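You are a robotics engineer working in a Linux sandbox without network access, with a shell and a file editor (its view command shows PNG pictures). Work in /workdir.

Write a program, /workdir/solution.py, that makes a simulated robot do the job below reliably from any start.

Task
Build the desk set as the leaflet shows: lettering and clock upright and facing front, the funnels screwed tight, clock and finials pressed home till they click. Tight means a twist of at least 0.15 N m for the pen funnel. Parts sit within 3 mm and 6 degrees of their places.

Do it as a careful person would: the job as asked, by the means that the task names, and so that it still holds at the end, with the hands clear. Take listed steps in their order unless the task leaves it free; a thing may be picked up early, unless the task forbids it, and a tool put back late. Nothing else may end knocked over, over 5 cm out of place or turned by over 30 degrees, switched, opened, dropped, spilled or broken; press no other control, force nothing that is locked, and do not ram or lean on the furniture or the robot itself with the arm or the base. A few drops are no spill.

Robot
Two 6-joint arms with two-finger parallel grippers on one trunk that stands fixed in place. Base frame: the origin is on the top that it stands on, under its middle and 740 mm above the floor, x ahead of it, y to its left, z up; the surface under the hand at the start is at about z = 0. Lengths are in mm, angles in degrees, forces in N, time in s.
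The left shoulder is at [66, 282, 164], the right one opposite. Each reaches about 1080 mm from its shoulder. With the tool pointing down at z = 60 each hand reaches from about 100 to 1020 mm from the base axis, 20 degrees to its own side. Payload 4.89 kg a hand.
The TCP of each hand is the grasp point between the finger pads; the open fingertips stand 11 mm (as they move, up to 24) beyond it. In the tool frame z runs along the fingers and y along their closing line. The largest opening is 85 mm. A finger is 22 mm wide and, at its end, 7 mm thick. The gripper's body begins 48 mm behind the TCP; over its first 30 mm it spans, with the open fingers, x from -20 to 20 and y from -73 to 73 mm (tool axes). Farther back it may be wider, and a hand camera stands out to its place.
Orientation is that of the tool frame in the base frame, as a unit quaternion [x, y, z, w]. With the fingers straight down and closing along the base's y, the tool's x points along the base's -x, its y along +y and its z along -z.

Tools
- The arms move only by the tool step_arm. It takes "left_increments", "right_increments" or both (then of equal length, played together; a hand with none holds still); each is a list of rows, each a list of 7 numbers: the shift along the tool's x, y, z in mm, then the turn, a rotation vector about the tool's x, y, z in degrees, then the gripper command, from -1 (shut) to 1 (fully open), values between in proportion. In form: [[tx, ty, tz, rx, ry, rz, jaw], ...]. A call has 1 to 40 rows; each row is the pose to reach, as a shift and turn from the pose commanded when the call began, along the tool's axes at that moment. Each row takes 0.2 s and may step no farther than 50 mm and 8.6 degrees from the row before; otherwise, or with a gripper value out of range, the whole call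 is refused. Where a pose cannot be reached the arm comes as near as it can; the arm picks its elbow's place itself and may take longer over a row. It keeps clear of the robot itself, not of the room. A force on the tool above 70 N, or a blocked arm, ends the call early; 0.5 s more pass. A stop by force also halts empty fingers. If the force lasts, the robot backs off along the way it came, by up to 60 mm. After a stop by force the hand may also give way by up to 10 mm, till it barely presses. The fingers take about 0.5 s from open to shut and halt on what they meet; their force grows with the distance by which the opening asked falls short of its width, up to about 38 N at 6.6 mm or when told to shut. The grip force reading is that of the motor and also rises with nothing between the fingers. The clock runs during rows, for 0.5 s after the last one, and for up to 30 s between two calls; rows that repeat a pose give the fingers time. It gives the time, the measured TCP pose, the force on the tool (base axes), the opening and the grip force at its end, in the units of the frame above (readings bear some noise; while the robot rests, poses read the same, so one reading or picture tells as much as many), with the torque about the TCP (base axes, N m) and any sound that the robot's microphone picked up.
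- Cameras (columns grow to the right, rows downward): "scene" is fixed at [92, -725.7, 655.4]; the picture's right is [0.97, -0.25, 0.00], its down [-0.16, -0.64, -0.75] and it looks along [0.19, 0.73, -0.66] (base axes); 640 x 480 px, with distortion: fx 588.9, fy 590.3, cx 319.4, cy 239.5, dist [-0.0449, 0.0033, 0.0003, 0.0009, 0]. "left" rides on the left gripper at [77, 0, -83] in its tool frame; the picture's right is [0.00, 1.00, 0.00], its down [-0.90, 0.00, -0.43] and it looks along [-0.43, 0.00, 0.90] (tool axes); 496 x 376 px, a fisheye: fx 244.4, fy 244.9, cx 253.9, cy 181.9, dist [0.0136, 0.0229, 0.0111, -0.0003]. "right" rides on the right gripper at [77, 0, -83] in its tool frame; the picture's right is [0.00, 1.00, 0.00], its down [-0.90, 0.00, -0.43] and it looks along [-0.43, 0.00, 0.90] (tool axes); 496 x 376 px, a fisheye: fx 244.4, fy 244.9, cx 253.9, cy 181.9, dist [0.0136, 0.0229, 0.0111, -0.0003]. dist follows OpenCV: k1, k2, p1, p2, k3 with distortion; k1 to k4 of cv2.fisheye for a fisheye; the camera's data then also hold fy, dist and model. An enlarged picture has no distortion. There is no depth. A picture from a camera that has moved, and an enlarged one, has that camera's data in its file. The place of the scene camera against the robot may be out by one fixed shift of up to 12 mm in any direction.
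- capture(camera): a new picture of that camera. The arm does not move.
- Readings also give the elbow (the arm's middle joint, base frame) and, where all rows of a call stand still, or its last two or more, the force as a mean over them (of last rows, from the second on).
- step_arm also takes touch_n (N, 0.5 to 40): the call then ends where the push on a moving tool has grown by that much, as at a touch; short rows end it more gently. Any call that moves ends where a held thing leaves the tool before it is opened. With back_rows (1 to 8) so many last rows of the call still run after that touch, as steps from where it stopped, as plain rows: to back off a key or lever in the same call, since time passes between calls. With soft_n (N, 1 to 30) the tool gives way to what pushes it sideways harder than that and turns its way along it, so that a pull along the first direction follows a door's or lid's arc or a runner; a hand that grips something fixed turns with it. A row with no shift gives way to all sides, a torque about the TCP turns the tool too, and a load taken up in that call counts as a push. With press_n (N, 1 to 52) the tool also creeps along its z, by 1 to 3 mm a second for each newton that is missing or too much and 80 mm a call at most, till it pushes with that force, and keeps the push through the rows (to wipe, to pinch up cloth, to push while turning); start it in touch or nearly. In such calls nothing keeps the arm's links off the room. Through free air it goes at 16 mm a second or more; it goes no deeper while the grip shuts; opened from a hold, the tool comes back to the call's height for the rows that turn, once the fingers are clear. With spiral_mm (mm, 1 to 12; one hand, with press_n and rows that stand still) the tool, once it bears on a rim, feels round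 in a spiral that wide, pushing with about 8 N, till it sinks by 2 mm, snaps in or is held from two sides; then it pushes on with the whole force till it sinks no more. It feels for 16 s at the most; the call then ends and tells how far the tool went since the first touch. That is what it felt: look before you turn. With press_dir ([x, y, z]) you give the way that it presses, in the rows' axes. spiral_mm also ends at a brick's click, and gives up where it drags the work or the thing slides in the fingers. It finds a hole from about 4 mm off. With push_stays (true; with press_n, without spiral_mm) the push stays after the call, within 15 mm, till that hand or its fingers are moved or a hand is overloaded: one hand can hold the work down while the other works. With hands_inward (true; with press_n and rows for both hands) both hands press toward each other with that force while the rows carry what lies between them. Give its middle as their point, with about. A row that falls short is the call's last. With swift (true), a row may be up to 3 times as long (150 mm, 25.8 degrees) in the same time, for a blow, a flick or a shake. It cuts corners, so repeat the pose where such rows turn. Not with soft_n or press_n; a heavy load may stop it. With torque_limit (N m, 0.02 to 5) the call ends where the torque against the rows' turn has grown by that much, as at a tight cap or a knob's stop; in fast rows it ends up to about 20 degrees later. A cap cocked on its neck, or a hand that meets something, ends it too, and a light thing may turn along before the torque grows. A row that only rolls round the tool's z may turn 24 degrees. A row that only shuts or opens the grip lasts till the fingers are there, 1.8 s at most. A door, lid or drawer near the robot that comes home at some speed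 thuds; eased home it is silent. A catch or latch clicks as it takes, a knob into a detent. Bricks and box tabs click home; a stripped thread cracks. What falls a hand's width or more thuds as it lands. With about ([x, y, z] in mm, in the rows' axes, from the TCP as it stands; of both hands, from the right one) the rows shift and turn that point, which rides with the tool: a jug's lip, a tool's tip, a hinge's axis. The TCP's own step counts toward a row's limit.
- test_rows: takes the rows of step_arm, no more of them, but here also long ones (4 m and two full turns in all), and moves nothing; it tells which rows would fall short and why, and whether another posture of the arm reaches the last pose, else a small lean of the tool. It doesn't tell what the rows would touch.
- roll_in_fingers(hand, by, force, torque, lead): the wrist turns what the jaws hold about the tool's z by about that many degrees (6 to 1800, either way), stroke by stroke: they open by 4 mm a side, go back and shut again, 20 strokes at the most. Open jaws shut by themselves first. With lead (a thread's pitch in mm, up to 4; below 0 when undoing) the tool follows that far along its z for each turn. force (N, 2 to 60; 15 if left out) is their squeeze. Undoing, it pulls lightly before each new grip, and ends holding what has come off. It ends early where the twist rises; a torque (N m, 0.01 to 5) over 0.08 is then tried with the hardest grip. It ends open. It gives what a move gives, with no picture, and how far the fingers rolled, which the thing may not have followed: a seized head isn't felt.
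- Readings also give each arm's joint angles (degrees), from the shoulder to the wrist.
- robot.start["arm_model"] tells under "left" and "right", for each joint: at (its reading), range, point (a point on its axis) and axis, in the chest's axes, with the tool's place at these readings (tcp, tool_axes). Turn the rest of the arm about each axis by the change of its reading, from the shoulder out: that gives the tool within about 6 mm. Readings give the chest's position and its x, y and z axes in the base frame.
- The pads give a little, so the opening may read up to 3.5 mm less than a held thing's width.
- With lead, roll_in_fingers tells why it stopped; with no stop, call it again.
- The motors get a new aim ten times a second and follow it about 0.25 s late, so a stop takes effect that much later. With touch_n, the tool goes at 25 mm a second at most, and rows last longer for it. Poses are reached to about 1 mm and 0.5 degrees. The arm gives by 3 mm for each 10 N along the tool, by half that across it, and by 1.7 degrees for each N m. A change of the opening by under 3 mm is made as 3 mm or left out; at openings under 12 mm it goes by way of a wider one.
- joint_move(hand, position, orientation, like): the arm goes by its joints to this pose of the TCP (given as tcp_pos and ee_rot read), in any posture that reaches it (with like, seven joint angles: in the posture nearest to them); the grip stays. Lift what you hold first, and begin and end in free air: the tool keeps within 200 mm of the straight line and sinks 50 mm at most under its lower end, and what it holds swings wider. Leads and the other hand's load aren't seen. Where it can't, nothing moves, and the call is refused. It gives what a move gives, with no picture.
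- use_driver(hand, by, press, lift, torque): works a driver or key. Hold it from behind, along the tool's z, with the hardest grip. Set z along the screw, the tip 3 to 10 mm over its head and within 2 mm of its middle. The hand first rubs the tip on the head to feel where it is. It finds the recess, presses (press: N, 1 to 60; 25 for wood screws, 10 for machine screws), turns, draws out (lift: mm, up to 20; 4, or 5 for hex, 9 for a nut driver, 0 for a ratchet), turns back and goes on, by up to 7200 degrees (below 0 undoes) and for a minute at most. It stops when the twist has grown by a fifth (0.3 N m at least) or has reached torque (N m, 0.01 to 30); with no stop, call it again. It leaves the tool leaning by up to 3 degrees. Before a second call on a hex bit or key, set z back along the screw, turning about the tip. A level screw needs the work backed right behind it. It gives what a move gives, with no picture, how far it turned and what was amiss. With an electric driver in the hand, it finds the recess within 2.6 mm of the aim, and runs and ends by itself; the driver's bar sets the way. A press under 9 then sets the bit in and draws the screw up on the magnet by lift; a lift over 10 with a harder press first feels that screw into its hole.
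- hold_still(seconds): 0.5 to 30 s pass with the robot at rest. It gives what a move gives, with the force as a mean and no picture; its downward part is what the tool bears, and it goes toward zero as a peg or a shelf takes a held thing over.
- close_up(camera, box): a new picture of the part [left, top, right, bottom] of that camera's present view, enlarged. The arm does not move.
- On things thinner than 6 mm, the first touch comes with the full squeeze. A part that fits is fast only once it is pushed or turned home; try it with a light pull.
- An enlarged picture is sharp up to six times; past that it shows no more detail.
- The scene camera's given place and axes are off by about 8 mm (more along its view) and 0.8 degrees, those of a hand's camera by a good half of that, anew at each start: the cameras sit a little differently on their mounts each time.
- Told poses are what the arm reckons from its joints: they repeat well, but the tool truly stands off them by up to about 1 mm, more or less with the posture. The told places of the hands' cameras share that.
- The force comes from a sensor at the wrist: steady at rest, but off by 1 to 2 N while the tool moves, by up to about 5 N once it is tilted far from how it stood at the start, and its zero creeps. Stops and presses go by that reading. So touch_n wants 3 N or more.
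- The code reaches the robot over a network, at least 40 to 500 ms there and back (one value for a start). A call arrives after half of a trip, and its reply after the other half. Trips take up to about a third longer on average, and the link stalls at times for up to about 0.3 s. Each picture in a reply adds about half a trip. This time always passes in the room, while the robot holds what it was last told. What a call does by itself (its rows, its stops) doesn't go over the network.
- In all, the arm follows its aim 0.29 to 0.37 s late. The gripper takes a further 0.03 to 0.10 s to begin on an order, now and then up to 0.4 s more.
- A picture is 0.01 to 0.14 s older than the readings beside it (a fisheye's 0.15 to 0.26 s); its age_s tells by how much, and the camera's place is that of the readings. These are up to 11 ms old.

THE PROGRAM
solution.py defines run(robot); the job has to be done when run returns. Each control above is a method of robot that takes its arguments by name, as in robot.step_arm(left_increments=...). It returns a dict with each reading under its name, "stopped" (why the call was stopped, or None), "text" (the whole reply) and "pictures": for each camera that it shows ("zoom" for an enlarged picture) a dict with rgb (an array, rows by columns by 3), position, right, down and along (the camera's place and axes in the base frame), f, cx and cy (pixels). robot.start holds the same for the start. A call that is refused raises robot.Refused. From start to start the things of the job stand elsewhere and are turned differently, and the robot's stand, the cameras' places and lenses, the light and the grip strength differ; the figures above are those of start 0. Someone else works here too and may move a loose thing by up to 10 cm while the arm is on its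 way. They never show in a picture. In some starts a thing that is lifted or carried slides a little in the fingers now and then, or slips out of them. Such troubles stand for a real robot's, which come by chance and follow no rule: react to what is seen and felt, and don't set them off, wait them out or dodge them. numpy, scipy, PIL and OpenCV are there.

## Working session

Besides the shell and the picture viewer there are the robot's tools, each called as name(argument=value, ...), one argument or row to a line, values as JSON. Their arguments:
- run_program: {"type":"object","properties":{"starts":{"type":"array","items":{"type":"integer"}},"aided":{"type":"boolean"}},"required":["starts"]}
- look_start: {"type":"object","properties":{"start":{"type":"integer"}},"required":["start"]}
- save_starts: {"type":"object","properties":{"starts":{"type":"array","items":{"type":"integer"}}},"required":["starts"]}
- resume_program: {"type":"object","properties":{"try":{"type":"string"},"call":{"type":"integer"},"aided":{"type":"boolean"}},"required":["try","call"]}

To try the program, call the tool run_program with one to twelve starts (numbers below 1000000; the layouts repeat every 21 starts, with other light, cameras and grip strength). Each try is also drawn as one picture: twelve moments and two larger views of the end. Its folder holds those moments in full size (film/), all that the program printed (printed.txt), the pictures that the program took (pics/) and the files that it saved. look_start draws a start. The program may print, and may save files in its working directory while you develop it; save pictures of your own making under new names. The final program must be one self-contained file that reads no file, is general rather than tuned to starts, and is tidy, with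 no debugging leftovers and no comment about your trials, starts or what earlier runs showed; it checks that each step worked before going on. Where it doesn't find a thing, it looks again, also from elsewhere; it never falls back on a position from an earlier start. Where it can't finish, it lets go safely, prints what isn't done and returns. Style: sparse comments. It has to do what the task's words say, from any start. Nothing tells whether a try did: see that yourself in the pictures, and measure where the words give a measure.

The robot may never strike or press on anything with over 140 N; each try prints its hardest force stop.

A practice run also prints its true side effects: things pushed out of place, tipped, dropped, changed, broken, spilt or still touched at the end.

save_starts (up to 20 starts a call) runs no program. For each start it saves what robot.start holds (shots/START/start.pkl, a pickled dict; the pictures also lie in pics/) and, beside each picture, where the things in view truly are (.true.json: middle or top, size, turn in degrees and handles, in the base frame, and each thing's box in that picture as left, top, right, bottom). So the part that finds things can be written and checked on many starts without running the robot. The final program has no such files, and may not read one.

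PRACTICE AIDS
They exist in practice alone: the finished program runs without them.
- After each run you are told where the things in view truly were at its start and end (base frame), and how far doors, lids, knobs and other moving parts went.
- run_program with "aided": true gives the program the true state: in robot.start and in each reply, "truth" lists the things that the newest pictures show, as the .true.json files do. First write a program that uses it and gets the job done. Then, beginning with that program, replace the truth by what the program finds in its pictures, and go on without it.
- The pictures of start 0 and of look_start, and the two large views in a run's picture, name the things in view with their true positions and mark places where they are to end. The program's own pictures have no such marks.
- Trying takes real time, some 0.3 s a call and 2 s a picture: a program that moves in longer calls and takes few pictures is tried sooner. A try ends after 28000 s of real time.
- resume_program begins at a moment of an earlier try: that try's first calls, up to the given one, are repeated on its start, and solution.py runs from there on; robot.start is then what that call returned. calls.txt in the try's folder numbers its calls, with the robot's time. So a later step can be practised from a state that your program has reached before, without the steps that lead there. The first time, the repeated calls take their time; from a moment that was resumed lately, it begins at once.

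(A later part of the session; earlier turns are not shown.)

```bash
cd /workdir; cat dev/p7_work.py | sed -n 1,200p
```

```text
# ---------------------------------------------------------------- looking round

SURVEY = [((440, 260, 340), 0), ((330, 40, 340), 0), ((190, 150, 340), 10)]
WIDER_SURVEY = [((480, 440, 380), 0), ((470, 60, 380), -10), ((300, 300, 360), 15), ((210, 40, 380), 25)]
TILES = [(20, 15, 220, 215), (153, 15, 353, 215), (285, 15, 485, 215)]
FINE = (3, 2, 1.2, 0.8, 0.6)


def extent(thing, margin, T=None):
    return apply(thing.T if T is None else T, cuboid(thing.kind.low - margin, thing.kind.high + margin))


def tour(cell, stops):
    views = []
    for hand, side in zip(cell.hands, (1, -1)):
        taken = []
        for (x, y, z), tilt in stops:
            try:
                cell.travel(hand, shift(x, side * y, z) @ turn(Y, tilt) @ DOWN, None if hand.held else OPEN)
            except Trouble:
                continue
            taken += [snap(hand, box=box) for box in TILES]
        if hand.white is None and taken:
            hand.white = table_colour(taken)
        views += taken
        for v in taken: keep(v, 'survey')  # dbg
    return views


def vantage(cell, hand, point, tool, aside, rise=60):
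    """Takes the hand, turned as near to this tool pose as it can be, to see the point from so far aside."""
    options = np.array(list(itertools.product((0, 35, 80, 130), (0, 25, -25, 55, -55, 90, -90, 135, -135, 180),
                                              (0, 20, -20))))
    poses = np.array([frame(point) @ turn(Z, yaw) @ frame(R=tool[:3, :3]) @ turn(Y, lean)
                      @ shift(aside - 77, 0, -rise - more) for more, yaw, lean in options])
    width, load = (hand.held.width, hand.held.beads()) if hand.held else (OPEN, None)
    slack = cell.space(hand).slack(poses, width, load)
    eyes = carried(poses, np.r_[hand.lens[:3, 3], 0][None])
    sight = block_gap(cell.body(66), eyes + np.linspace(0, 0.9, 8)[:, None] * (np.r_[point, 0] - eyes))
    order = np.argsort(np.abs(options) @ (1, 1, 6) + 6 * np.maximum(0, 14 - slack) + 15 * np.maximum(0, 22 - sight))
    why = Trouble(f'the {hand.name} hand finds no place to look from')
    for pose in poses[order][slack[order] > 6][:3]:
        try:
            return cell.travel(hand, pose, None if hand.held else OPEN)
        except Trouble as trouble:
            why = trouble
    raise why


def calibrate_lenses(cell):
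    middle, area = apply(cell.base.T, (0, 0, TOP)), plate(0, 2, TOP, 64, 50)
    for hand in cell.hands:
        facing = np.degrees(np.arctan2(*(middle - hand.arm.foot * hand.arm.mirror)[1::-1]))
        views, space = [], cell.space(hand)
        shots = [(-130, 0, 0), (-45, 0, 60), (45, 0, -60), (130, 0, 0), (0, 20, 0), (0, -15, 0),
                 (-85, 0, 0), (85, 0, 0), (0, 0, 0), (-40, -20, 0), (40, -20, 0), (180, 0, 0), (180, 20, 0)]
        for yaw, tilt, side in shots:
            R = turn(Z, facing + yaw) @ turn(Y, tilt) @ DOWN
            ray = apply(R, (-0.15, side / 250, 1))
            pose = moved(R, middle + ray * 260 / ray[2] - apply(R, LENS[:3, 3]))
            if len(views) < 6 and space.slack(pose, OPEN) > 0:
                try:
                    cell.travel(hand, pose, OPEN)
                except Trouble:
                    continue
                views.append(snap(hand, apply(cell.base.T, area)))
        cell.base.T = calibrate(hand, cell.base, views)
        hand.calibrated = True
        log('lens', hand.name, len(views), untwist(inv(LENS) @ hand.lens), cell.base.T[:3, 3], yaw_of(cell.base.T))  # dbg


def move_base(cell, T):
    for thing in cell.things:
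        if thing.seat is cell.base:
            thing.T = T @ inv(cell.base.T) @ thing.T
    cell.base.T = T


def survey(cell, steps):
    """Finds the base, the stands and every part that is neither fitted nor held."""
    views = []
    for stops in SURVEY, WIDER_SURVEY:
        views += tour(cell, stops)
        T = find_base(views, cell.base)
        if T is None:
            continue
        cell.base = cell.base or Thing(BASE, T)
        move_base(cell, T)
        if not all(hand.calibrated for hand in cell.hands):
            cell.things = [cell.base]
            calibrate_lenses(cell)
        if stops is SURVEY:
            inspect(cell, steps)
        held = [hand.held.thing for hand in cell.hands if hand.held]
        seated = [t for t in cell.things if t.seat is cell.base and t.sunk > 0 and t not in cell.mirages]
        things = [cell.base, *held, *seated]
        wanted = without([place.kind for place in steps], things)
        for thing in find_stands(views, cell.things):
            if thing.kind.fixture or thing.kind in wanted and doubts(thing, cell.mirages) < 2:
                things.append(thing)
                wanted = without(wanted, [thing])
        leaflet = find_leaflet(views, cell.base) or next((t for t in cell.things if t.kind is LEAFLET), None)
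        things += [leaflet] if leaflet else []
        signs = find_sign(views, things, cell.mirages) if SIGN in wanted else []
        things, wanted = things + signs, without(wanted, signs)
        parts = find_parts(wanted, views, things, cell.mirages)
        cell.things, cell.fixed = things + parts, [] if leaflet else UNSEEN[1:]
        orient_board(cell.things)
        log('found', [(t.kind.name, *t.middle.round().astype(int).tolist()) for t in cell.things if not t.fitted], 'missing', [k.name for k in without(wanted, parts)])  # dbg
        if leaflet and not without(wanted, parts):
            return
    if not cell.base:
        raise Lost('the base is nowhere to be seen')


def without(kinds, things):
    """The kinds, less one for each of the things."""
    return list((Counter(kinds) - Counter(thing.kind for thing in things)).elements())


def leeway(thing, settled):
    if thing.sunk > thing.T[2, 3]:
        lean = 3 if thing.kind is PEN else 0.7
        return 2, 2, 0.4, lean, lean, 2
    return (2, 2, 0.4, 0.2, 0.2, 4) if settled else (3, 3, 2, 6, 6, 10)


def identify(thing, views, things):
    """Turns a part of symmetrical outline so that its marks match the views; returns whether that is certain."""
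    kind = thing.kind
    if kind is CLOCK:
        def red(T):
            return max(sampled(v.mask(RED), v, T, [[(0, 13, 17), (-1, 15.5, 17), (1, 15.5, 17)]]).mean() for v in views)

        thing.T = max((thing.T @ turn(Z, a) for a in range(0, 360, 3)), key=red)
        return red(thing.T) > 120
    if len(kind.twins) < 2:
        return True
    poses = [fit(Thing(kind, thing.T, thing.sunk), [v], (1, 1, 0.1, 0.1, 0.1, 1), things, FINE)[0] for v in views]
    twins = [twin for twin in kind.twins if thing.sunk < 0 or twin[2, 2] > 0]
    scores = [sum(mark_seen(kind, T @ twin, v) for T, v in zip(poses, views)) for twin in twins]
    scores[0] += 1.2 * thing.oriented
    log('  marks', np.round(scores, 2))  # dbg
    thing.T = thing.T @ twins[int(np.argmax(scores))]
    second, best = sorted(scores)[-2:]
    return best - second > 1.0


def examine(cell, hand, thing, tool):
    """Looks closely at a loose part and corrects its pose; returns the views."""
    kind, others = thing.kind, [t for t in cell.things if t is not thing]
    top = np.r_[thing.middle[:2], extent(thing, 0)[:, 2].max()]
    yaw = yaw_of(thing.T) + 90 if kind is SIGN else np.degrees(np.arctan2(-tool[0, 1], tool[1, 1]))
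    views = []

    def look(turned, aside):
        vantage(cell, hand, top, turn(Z, yaw + turned) @ DOWN, aside)
        views.append(snap(hand, extent(thing, 12)))
        keep(views[-1], f'{kind.name}', [thing])  # dbg

    def worth(guess):
        guess.T, share = fit(guess, views, np.array(leeway(guess, False)) * (2, 2, 1, 1, 1, 1), others, (7, 5) + FINE)
        level = thing.sunk < 0 or abs(guess.T[2, 3] - thing.T[2, 3]) < 2.5
        return level * share * (1 if kind is SIGN else min(1, 0.3 + agreement(guess, views))), guess

    look(0, 0)
    look(0, 77)
    guesses = [worth(Thing(kind, thing.T, thing.sunk))]
    if thing.sunk < 0 and (guesses[0][0] < 0.7 or kind is not CASE and abs(thing.T[2, 2]) < 0.95):
        found = sorted(candidates(kind, views, others), key=lambda c: -c[0])[:3]
        guesses += [worth(guess) for _, guess in found if np.linalg.norm(guess.middle - thing.middle) < 25]
    score, guess = max(guesses, key=lambda g: g[0])
    log('  examined', kind.name, hand.name, [round(g[0], 2) for g in guesses], guess.middle - thing.middle)  # dbg
    if score < 0.4:
        cell.mirages.append(thing)
        raise Lost(f'the {kind.name} is not where it was')
    thing.T, thing.oriented = guess.T, thing.oriented and guess is guesses[0][1]
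    for turned in (180, 90, 270, None):
        thing.oriented = identify(thing, views, others)
        if thing.oriented or turned is None or kind in (PILLAR, CASE, CLOCK, SIGN) and thing.T[2, 2] < 0.5:
            break
        look(turned, 100)
    thing.settled = thing.sunk < 0 and settle(thing, others)
    thing.T = fit(thing, views, leeway(thing, thing.settled), others, FINE)[0]
    log('  at', thing.middle, 'axis', thing.T[:3, 2], 'yaw %.1f' % yaw_of(thing.T), thing.settled)  # dbg
    return views


# ---------------------------------------------------------------- taking and putting

CLICK, PITCH, TIGHT = 'snap', 1.0, 0.25
HOME, ASKEW, GONE, UNCLEAR = range(4)


def short_of(hand, goal, way):
    return (goal[:3, 3] - hand.T[:3, 3]) @ way
```

```bash
cd /workdir; grep -n -i "force\|stopped\|leant\|hardest" runs/056_start73/log.txt | cut -c1-260 | head; tail -14 runs/056_start73/log.txt | cut -c1-200; sed -n 275,420p dev/p7_work.py
```

```text
 436   feel  left 1.42 off [-0.1   0.11 -1.61  0.4  -0.1  -0.32] F [-0.1  1.3  6. ] 
 443 tilt 25 z -3.0 [324. 344.] low -1.59 F1 7.1 width 34.0 grip 31.0 F 10.4 then 34.0 58.0 None
 448 no room 35
 448 no room 35
 448 no room 35
 448 no room 35
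 455   feel  left -0.24 off [-0.46  0.36  0.06 -0.31 -0.11  0.14] F [ 0.7  0.6 -0.4] 
 461 tilt 15 z -0.5 [325. 346.] low -0.67 F1 0.3 width 34.0 grip 31.0 F 0.9 then 34.0 61.0 None
 472   feel  left -0.28 off [-0.07  0.69  0.26 -0.19 -0.33  0.15] F [ 0.7  0.4 -0.1] 
 479 tilt 15 z -1.2 [326. 347.] low -1.45 F1 0.2 width 34.0 grip 30.8 F 3.8 then 34.0 60.0 None
 490   feel  left 0.43 off [-0.17 -0.12 -0.49  0.11  0.03 -0.06] F [0.8 0.6 0.6] 
 496 tilt 15 z -2.0 [327. 348.] low -1.58 F1 1.2 width 34.0 grip 30.7 F 5.4 then 34.0 59.0 None
 507   feel  left 1.31 off [ 0.49  0.53 -1.24 -0.23 -0.01  0.06] F [0.7 1.4 3.7] 
 513 tilt 15 z -3.0 [327. 348.] low -1.67 F1 4.3 width 34.0 grip 31.7 F 1.4 then 34.0 59.0 None
    pads = frame(apply(before, load.point))
    downs = [unit(v - across * (v @ across)) for v in (-Z, view.tool[:3, :3] @ load.down)]

    def found(handicap, spread, down=view.tool[:3, 2], slide=0, swing=0, reaches=FINE):
        thing.T = moved(pads @ turn(across, swing) @ inv(pads) @ before, slide * down)
        axes = np.c_[np.cross(across, down), across, down]
        thing.T, share = fit(thing, [view], spread, (), reaches, axes)
        if kind is CLOCK and identify(thing, [view], ()):
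            thing.T, share = fit(thing, [view], (0.2, 0.2, 0.2, 0.2, 0.2, 8), (), FINE, thing.T[:3, :3])
        way = axes.T @ (apply(thing.T, load.point) - pads[:3, 3]) / spread[:3]
        return share - handicap - 0.005 * (way[0] ** 2 + (way[2] ** 2 if way[2] < 0 or not slide else 0)), thing.T

    fits = [found(0, (0.4, 0.2, 0.3, 0.1, 0.1, 0.1))]
    for down in downs[:1 + (angle_between(*downs) > 15)]:
        starts = (2, 0), (1, 6), (1, -6), (6, 0), (11, 0), (17, 0), (24, 0)
        fits += [found(0.1, (0.4 + slide / 8, 0.2, 3, 0.5, 3, 0.5), down, slide, swing) for slide, swing in starts]
    if max(share for share, _ in fits) < 0.55:
        swings = 0, 20, -20, 45, -45, 90, -90, 125, -125
        fits += [found(0.15 + abs(a) / 1000, (3, 0.6, 9, 1.5, 9, 1.5), downs[0], 0, a, WIDE + FINE) for a in swings]
    share, T = max(fits, key=lambda f: f[0])
    log('  load', np.r_[view.tool[:3, :3].T @ (apply(T, load.point) - pads[:3, 3]), rotvec(inv(view.tool) @ T @ inv(load.pose))], 'shares', np.array([fits[0][0], max(f[0] for f in fits[1:]), len(fits)]), hand.width)  # dbg
    load.unsure = share < 0.25 or hand.width < load.width - 4.5
    thing.T = before if load.unsure else T
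    load.pose = inv(view.tool) @ thing.T
    if load.unsure or np.linalg.norm(apply(T, kind.points) - apply(before, kind.points), axis=1).max() > 5:
        raise Trouble(f'the {kind.name} slid in the fingers')


def corner_errors(hand, pose, rays):
    return np.cross(apply(pose, sign_end(pose)) - hand.lens[:3, 3], rays)[:, 1]


def centre_sign(hand, view):
    """Corrects the held sign's pose across its faces."""
    sign = Thing(SIGN, view.tool @ hand.held.pose)
    T, share = fit(sign, [view], (0.004, 0.3, 0.004, 0.001, 0.001, 0.001), (), FINE, view.tool[:3, :3])
    hand.held.pose = inv(view.tool) @ T
    return share


def check_sign(hand, view, hang=0.0):
    """Corrects the held sign's pose by the corners under the camera. How far it hangs can't be seen edge-on."""
    load = hand.held
    before = moved(load.pose, hang * Z)
    foot = frame(apply(before, apply(inv(before), (0, 0, 0)) * X))

    def posed(swing, slide):
        return foot @ turn(Y, swing) @ inv(foot) @ before @ shift(slide)

    for _ in range(2):
        centre_sign(hand, view)
        rays = corner_rays(view, load.pose)
        spread = (9, 9) if np.abs(corner_errors(hand, before, rays)).max() > 0.9 else (0.25, 0.5)
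        x = least_squares(lambda x: np.r_[corner_errors(hand, posed(*x), rays) / (0.3, 0.2), x / spread], (0.0, 0.0)).x
        load.pose = moved(posed(*x), Y * (load.pose - before)[1, 3])
    load.unsure = centre_sign(hand, view) < 0.4 or abs(x[0]) > 16
    log('  sign load', corner_errors(hand, before, rays), 'swing, slide', x, 'share %.2f' % centre_sign(hand, view))  # dbg
    if load.unsure:
        load.pose = before
        raise Trouble('the sign has swung in the fingers')


def lay_down(cell, move, thing):
    hand, pose = move.hand, move.rest @ move.lean
    goal = pose @ inv(hand.held.pose)
    cell.travel(hand, moved(goal, STANDOFF * Z), None, [goal])
    view = snap(hand, np.vstack([extent(thing, 8, hand.T @ hand.held.pose), extent(thing, 0, pose)]))
    if thing.kind is not SIGN:
        check_load(hand, view)
    keep(view, f'{thing.kind.name} lay', [thing])  # dbg
    goal = pose @ inv(hand.held.pose)
    hand.move(moved(goal, 8 * Z), step=10)
    feel(hand, moved(goal, -0.6 * Z), 4.0)
    let_go(hand, move.grip.width + move.grip.spares[-1])
    thing.laid.append(move.rest)
    thing.T = thing.T @ inv(move.lean)
    thing.T = moved(thing.T, Z * (move.rest[2, 3] - thing.T[2, 3]))


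def make_room(cell):
    """Where the arms would be in each other's way at the clock, drags the base a little; returns whether it did."""
    busy = any(hand.held for hand in cell.hands) or any(t.seat is cell.base and t.sunk > 0 for t in cell.things)
    hand, tools = (None, None) if busy or roomy(cell, cell.base.T, 33) else next(drags(cell), (None, None))
    if hand is None:
        return False
    cell.travel(hand, moved(tools[0], 40 * Z), SOCKET_WIDTH, tools[[0, -1]])
    known = cell.base.T
    refit_base(cell, [snap(hand, extent(cell.base, 0))])
    tools = cell.base.T @ inv(known) @ tools
    hand.move(moved(tools[0], 10 * Z), step=10)
    if feel(hand, tools[0]) < 2:
        hand.play([*tools[1:], tools[-2]], touch_n=30)
        log('  dragged', hand.reply['stopped'], hand.read('force'), hand.read('wrist_torque'))  # dbg
    cell.base.T = hand.T @ inv(tools[0]) @ cell.base.T
    hand.move(moved(hand.T, 40 * Z), step=8)
    return True


def refit_base(cell, views):
    """Corrects the base's pose by the last of the views; the earlier ones move with it."""
    scope = 1 if len(views) == 1 else 0.4
    T, share = fit(cell.base, views[-1:], (2 * scope, 2 * scope, 0.4, 0.05, 0.05, 0.7 * scope),
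                   cell.things, (5,) + FINE)
    log('  base', untwist(inv(cell.base.T) @ T), 'share %.2f' % share)  # dbg
    T = upright(T[:3, 3], yaw_of(T))
    for view in views[:-1]:
        view.tool = T @ inv(cell.base.T) @ view.tool
    move_base(cell, T)
    return share


def refit_seat(cell, place, views):
    """Corrects the pose of the base and of the parts that the next one goes into."""
    shares = [refit_base(cell, views)]
    for host in place.hosts:
        host.thing.T = cell.base.T @ host.pose
        host.thing.T, share = fit(host.thing, views, (0.3, 0.3, 0.2, 1, 1, 1), cell.things, FINE)
        log('  host', untwist(inv(cell.base.T @ host.pose) @ host.thing.T), 'share %.2f' % share)  # dbg
        shares.append(share)
    # Close over the polished base, glare may hide most edges.
    if max(shares[len(views) > 1:] or shares) < (0.35 if len(views) == 1 else 0.22):
        raise Lost(f'the seat of the {place.kind.name} is not where it was')


def bring(cell, move, thing, place):
    """Brings the part before its place and measures both; returns the seating tool pose, the way in and the views."""
    hand, way = move.hand, cell.base.T[:3, :3] @ place.way

    def seated():
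        return place.goal(cell.base) @ move.spin @ inv(hand.held.pose)

    mouth = place.goal(cell.base)[:3, 3] - place.depth * way
    area = mouth + cuboid(*np.outer((-1, 1), (thing.kind.radius * 0.6 + 14,) * 2 + (12,)))
    area = np.vstack([area] + [extent(host.thing, 3) for host in place.hosts])
    bottom = apply(hand.held.pose, thing.kind.points)[:, 2].max()
    vantage(cell, hand, mouth, seated(), 5, bottom + 35)
    views = [snap(hand, area)]
    if thing.kind is CLOCK:
        check_load(hand, snap(hand, extent(thing, 8, hand.T @ hand.held.pose)))
    keep(views[-1], f'{thing.kind.name} seat', cell.things)  # dbg
    refit_seat(cell, place, views)
    cell.travel(hand, moved(seated(), -way * place.standoff), None, [seated()])
    views.append(snap(hand, np.vstack([area, extent(thing, 5, hand.T @ hand.held.pose)])))
    (check_sign if thing.kind is SIGN else check_load)(hand, views[-1])
    refit_seat(cell, place, views)
    keep(views[-1], f'{thing.kind.name} near', cell.things)  # dbg
```

```bash
cd /workdir; grep -v "step_arm$\|close_up$\|test_rows$" runs/056_start73/calls.txt | head; head -40 runs/056_start73/log.txt | cut -c1-200; cat runs/056_start73/printed.txt | grep -v tilt | head; cat dev/p0_dbg.py
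```

```text
  69 lens left 6 [ 0.59 -2.01  4.05  0.17  0.17 -0.12] [215.32 -57.55  -0.35] -97.6166895586936
 106 lens right 6 [ 1.89  1.22 -2.01 -0.23 -0.19 -0.11] [215.57 -58.4    0.55] -97.92953162154774
 106 found [('base', 216, -58, 20), ('rack', 336, 185, 18), ('pillar', 256, 193, 51), ('pillar', 271, 139, 51), ('pen', 401, 231, 81), ('pen', 418, 179, 81), ('board', 299, -330, 6), ("neighbour's wor
 143   examined sign left [np.float64(0.99)] [ 0.54  0.58 -0.35]
 143   marks [1.5 0. ]
 143   at [336.36 186.11  40.49] axis [-0.01 -0.01  1.  ] yaw -74.2 False
 149   pre-grasp [ 0.08  0.01 -0.11 -0.26 -0.01 -0.01]
 153   feel  left 0.17 off [-0.05 -0.06 -0.16 -0.07 -0.44 -0.17] F [-0.1  0.  -0.3] 
 155   width 2.0 24.4 F [0.  0.2 0. ]
 172   feel  left -0.28 off [-0.29 -0.12  0.18  0.33 -0.22 -0.07] F [ 0.6  0.  -0.8] 
 178 tilt 25 z -0.5 [314. 335.] low -0.78 F1 -0.2 width 34.0 grip 30.6 F 1.7 then 34.0 61.0 None
 189   feel  left 0.01 off [ 0.1  -0.04  0.03  0.24  0.01  0.06] F [ 0.8  0.3 -0.7] 
 195 tilt 25 z -1.2 [315. 336.] low -1.19 F1 0.2 width 34.0 grip 30.9 F 3.7 then 33.6 59.0 None
 207   feel  left 0.41 off [ 0.47 -0.09 -0.24  0.38 -0.08 -0.14] F [ 0.5  0.5 -0.5] 
 213 tilt 25 z -2.0 [316. 336.] low -1.58 F1 0.2 width 34.0 grip 31.0 F 5.6 then 34.0 60.0 None
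 224   feel  left 1.19 off [ 1.1   0.62 -0.82  0.1  -0.03 -0.04] F [-0.1  0.1  2.8] 
 230 tilt 25 z -3.0 [317. 336.] low -1.79 F1 3.4 width 34.0 grip 29.6 F 6.8 then 34.0 59.0 None
 243   feel  left -0.02 off [-0.46 -0.18 -0.31 -0.05  0.13 -0.03] F [ 1.1  0.1 -0.7] 
 249 tilt 35 z -0.5 [318. 337.] low -0.50 F1 0.2 width 34.0 grip 30.6 F 0.6 then 34.0 61.0 None
 260   feel  left 0.28 off [ 0.13 -0.15 -0.26  0.24 -0.18  0.26] F [ 1.2  0.2 -1.3] 
 266 tilt 35 z -1.2 [319. 337.] low -0.93 F1 -0.5 width 34.0 grip 30.3 F 1.3 then 34.0 60.0 None
 278   feel  left 0.59 off [ 0.51  0.03 -0.36  0.28 -0.1  -0.16] F [0.4 0.4 2.9] 
 284 tilt 35 z -2.0 [319. 338.] low -1.42 F1 3.8 width 34.0 grip 30.9 F 7.6 then 34.0 59.0 None
 296   feel  left 1.54 off [ 0.59  0.38 -1.53  0.01  0.04  0.09] F [0.1 0.3 3.9] 
 302 tilt 35 z -3.0 [319. 339.] low -1.41 F1 4.9 width 34.0 grip 30.5 F 7.2 then 34.0 58.0 None
 314   feel  left 0.04 off [ 0.35  0.08  0.07 -0.14  0.15  0.22] F [ 0.4 -0.1 -0.5] 
 320 tilt 15 z -0.5 [319. 340.] low -0.49 F1 0.0 width 34.0 grip 31.1 F 0.2 then 34.0 61.0 None
 332   feel  left -0.34 off [ 0.19  0.69  0.44 -0.11  0.16 -0.02] F [ 0.6  0.1 -0.5] 
 338 tilt 15 z -1.2 [320. 340.] low -1.59 F1 -0.3 width 34.0 grip 30.5 F 3.4 then 34.0 61.0 None
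 349   feel  left 0.20 off [-0.23 -0.44 -0.3   0.11 -0.12  0.1 ] F [0.7 1.  1.7] 
 355 tilt 15 z -2.0 [321. 340.] low -1.76 F1 1.8 width 33.6 grip 30.2 F 6.9 then 34.0 59.0 None
 366   feel  left 1.20 off [ 0.75  0.2  -1.07  0.05 -0.22  0.02] F [-0.7 -0.4  3.2] 
 372 tilt 15 z -3.0 [321. 341.] low -1.76 F1 3.5 width 34.0 grip 30.8 F 7.0 then 34.0 59.0 None
 384   feel  left 0.09 off [-0.59  0.25 -0.4  -0.04 -0.11  0.01] F [ 1.  -0.1 -0.3] 
 390 tilt 25 z -0.5 [322. 342.] low -0.39 F1 0.2 width 34.0 grip 30.6 F 0.4 then 34.0 61.0 None
 401   feel  left -0.20 off [ 0.16 -0.21  0.28 -0.07 -0.27  0.26] F [ 1.2  0.3 -0.7] 
 407 tilt 25 z -1.2 [322. 343.] low -1.38 F1 0.1 width 34.0 grip 30.7 F 3.6 then 34.0 61.0 None
 419   feel  left 0.31 off [-0.34 -0.01 -0.51  0.17  0.02  0.13] F [0.8 0.  0.5] 
 425 tilt 25 z -2.0 [323. 343.] low -1.69 F1 1.1 width 34.0 grip 30.5 F 3.9 then 34.0 60.0 None
 436   feel  left 1.42 off [-0.1   0.11 -1.61  0.4  -0.1  -0.32] F [-0.1  1.3  6. ] 
 448 no room 35
 448 no room 35
 448 no room 35
 448 no room 35
import pickle, time, base64, types  # dbg
import numpy as np  # dbg
np.set_printoptions(precision=2, suppress=True, linewidth=200)  # dbg
SAVED, CLOCKS, CALLS, RESUME, TRUTH = {}, [], [0], None, {}  # dbg
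STEPS, STOP, SKIP = [], None, ()  # dbg
def exit(): raise SystemExit  # dbg
import builtins, io  # dbg
LOG = io.StringIO()  # dbg
def log(*a): builtins.print('%4.0f' % CLOCKS[-1] if CLOCKS else '', *a, file=LOG if CALLS[0] else None)  # dbg
def print(*a): log(*a); CALLS[0] and builtins.print('%4.0f' % CLOCKS[-1] if CLOCKS else '', *a)  # dbg
def keep(v, name, things=()):  # dbg
    import cv2  # dbg
    SAVED['%03d %s' % (sum('tool' in d for d in SAVED.values()), name)] = dict(png=cv2.imencode('.png', v.rgb)[1], f=v.f, centre=v.centre, tool=v.tool, width=v.width, name=v.hand.name, lens=v.hand.lens, white=v.hand.white,  # dbg
        things=[(t.kind.name, t.pose_in(v).copy(), t.sunk, t.holder is v.hand) for t in things])  # dbg
class Counted:  # dbg
    def __init__(self, robot):  # dbg
        self.robot, self.Refused, self.start = robot, robot.Refused, dict(robot.start)  # dbg
        if RESUME:  # dbg
            self.start.update(RESUME['start']); CALLS[0] = RESUME['call']  # dbg
    def __getattr__(self, name):  # dbg
        def call(**kw):  # dbg
            r = getattr(self.robot, name)(**kw); CALLS[0] += 1  # dbg
            if r.get('truth'): TRUTH['last'] = r['truth']  # dbg
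            return r  # dbg
        return call  # dbg
def mark(cell, steps, name, **more):  # dbg
    ts = cell.things  # dbg
    at = lambda t: next((k for k, u in enumerate(ts) if u is t), None)  # dbg
    s = cell.robot.start  # dbg
    SAVED['ckpt %d %s' % (CALLS[0], name)] = dict(call=CALLS[0], more=more, fixed=list(cell.fixed), base=at(cell.base),  # dbg
        start=dict(arm_model=s['arm_model'], pictures={n: {**s['pictures'][n], 'rgb': s['pictures'][n]['rgb'] * 0} for n in ('left', 'right')}),  # dbg
        things=[(t.kind.name, t.T.copy(), t.sunk, at(t.seat), t.settled) for t in ts], steps=[(at(p.thing), 0) for p in steps],  # dbg
        hands=[(h.lens, h.white, list(h.mounts), h.asked, h.held and (at(h.held.thing), h.held.pose, h.held.width, h.held.point)) for h in cell.hands])  # dbg
    log('ckpt', CALLS[0], name)  # dbg
def restore(cell, steps):  # dbg
    R = RESUME  # dbg
    kinds = {k.name: k for k in globals().values() if isinstance(k, Kind)}  # dbg
    ts = cell.things = [Thing(kinds[n], T, sunk) for n, T, sunk, _, _ in R['things']]  # dbg
    get = lambda k: None if k is None else ts[k]  # dbg
    for t, (*_, seat, settled) in zip(ts, R['things']): t.seat, t.settled, t.oriented, t.fitted = get(seat), settled, seat == R['base'], seat == R['base']  # dbg
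    if len(R['steps']) < len(steps): steps.pop(1); steps[0].kind = CASED_CLOCK  # dbg
    for p, (k, done) in zip(steps, R['steps']): p.thing = get(k)  # dbg
    cell.base, cell.fixed = get(R['base']), R['fixed']  # dbg
    for h in cell.hands: h.calibrated = True  # dbg
    for h, (h.lens, h.white, h.mounts, h.asked, held) in zip(cell.hands, R['hands']):  # dbg
        if held: h.held = Load(ts[held[0]], *(tuple(held[1:]) + (ts[held[0]].kind.grips[0].point,))[:3]); ts[held[0]].holder = h; ts[held[0]].oriented = True  # dbg
    return R['more']  # dbg
def truths(*words):  # dbg
    for t in TRUTH.get('last', ()):  # dbg
        if any(w in t['name'] for w in words): log('    true', t['name'], t['centre'], 'yaw', t['yaw'], 'tilt', t['tilt'])  # dbg
def balk(hand, reply):  # dbg
    other = Hand(hand.robot, 'left' if hand.name == 'right' else 'right'); other.reply = reply  # dbg
    a, b = arm_beads(hand, hand.q, hand.width), arm_beads(other, other.q, other.width)  # dbg
    d = np.linalg.norm(a[:, None, :3] - b[:, :3], axis=2) - a[:, 3:] - b[:, 3]  # dbg
    log('    balk', hand.name, hand.q.round(1).tolist(), other.q.round(1).tolist(), hand.width, other.width, 'gap %.1f' % d.min(), np.unravel_index(d.argmin(), d.shape), 'trunk %.1f' % block_gap(TRUNK, a[6:]))  # dbg
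```

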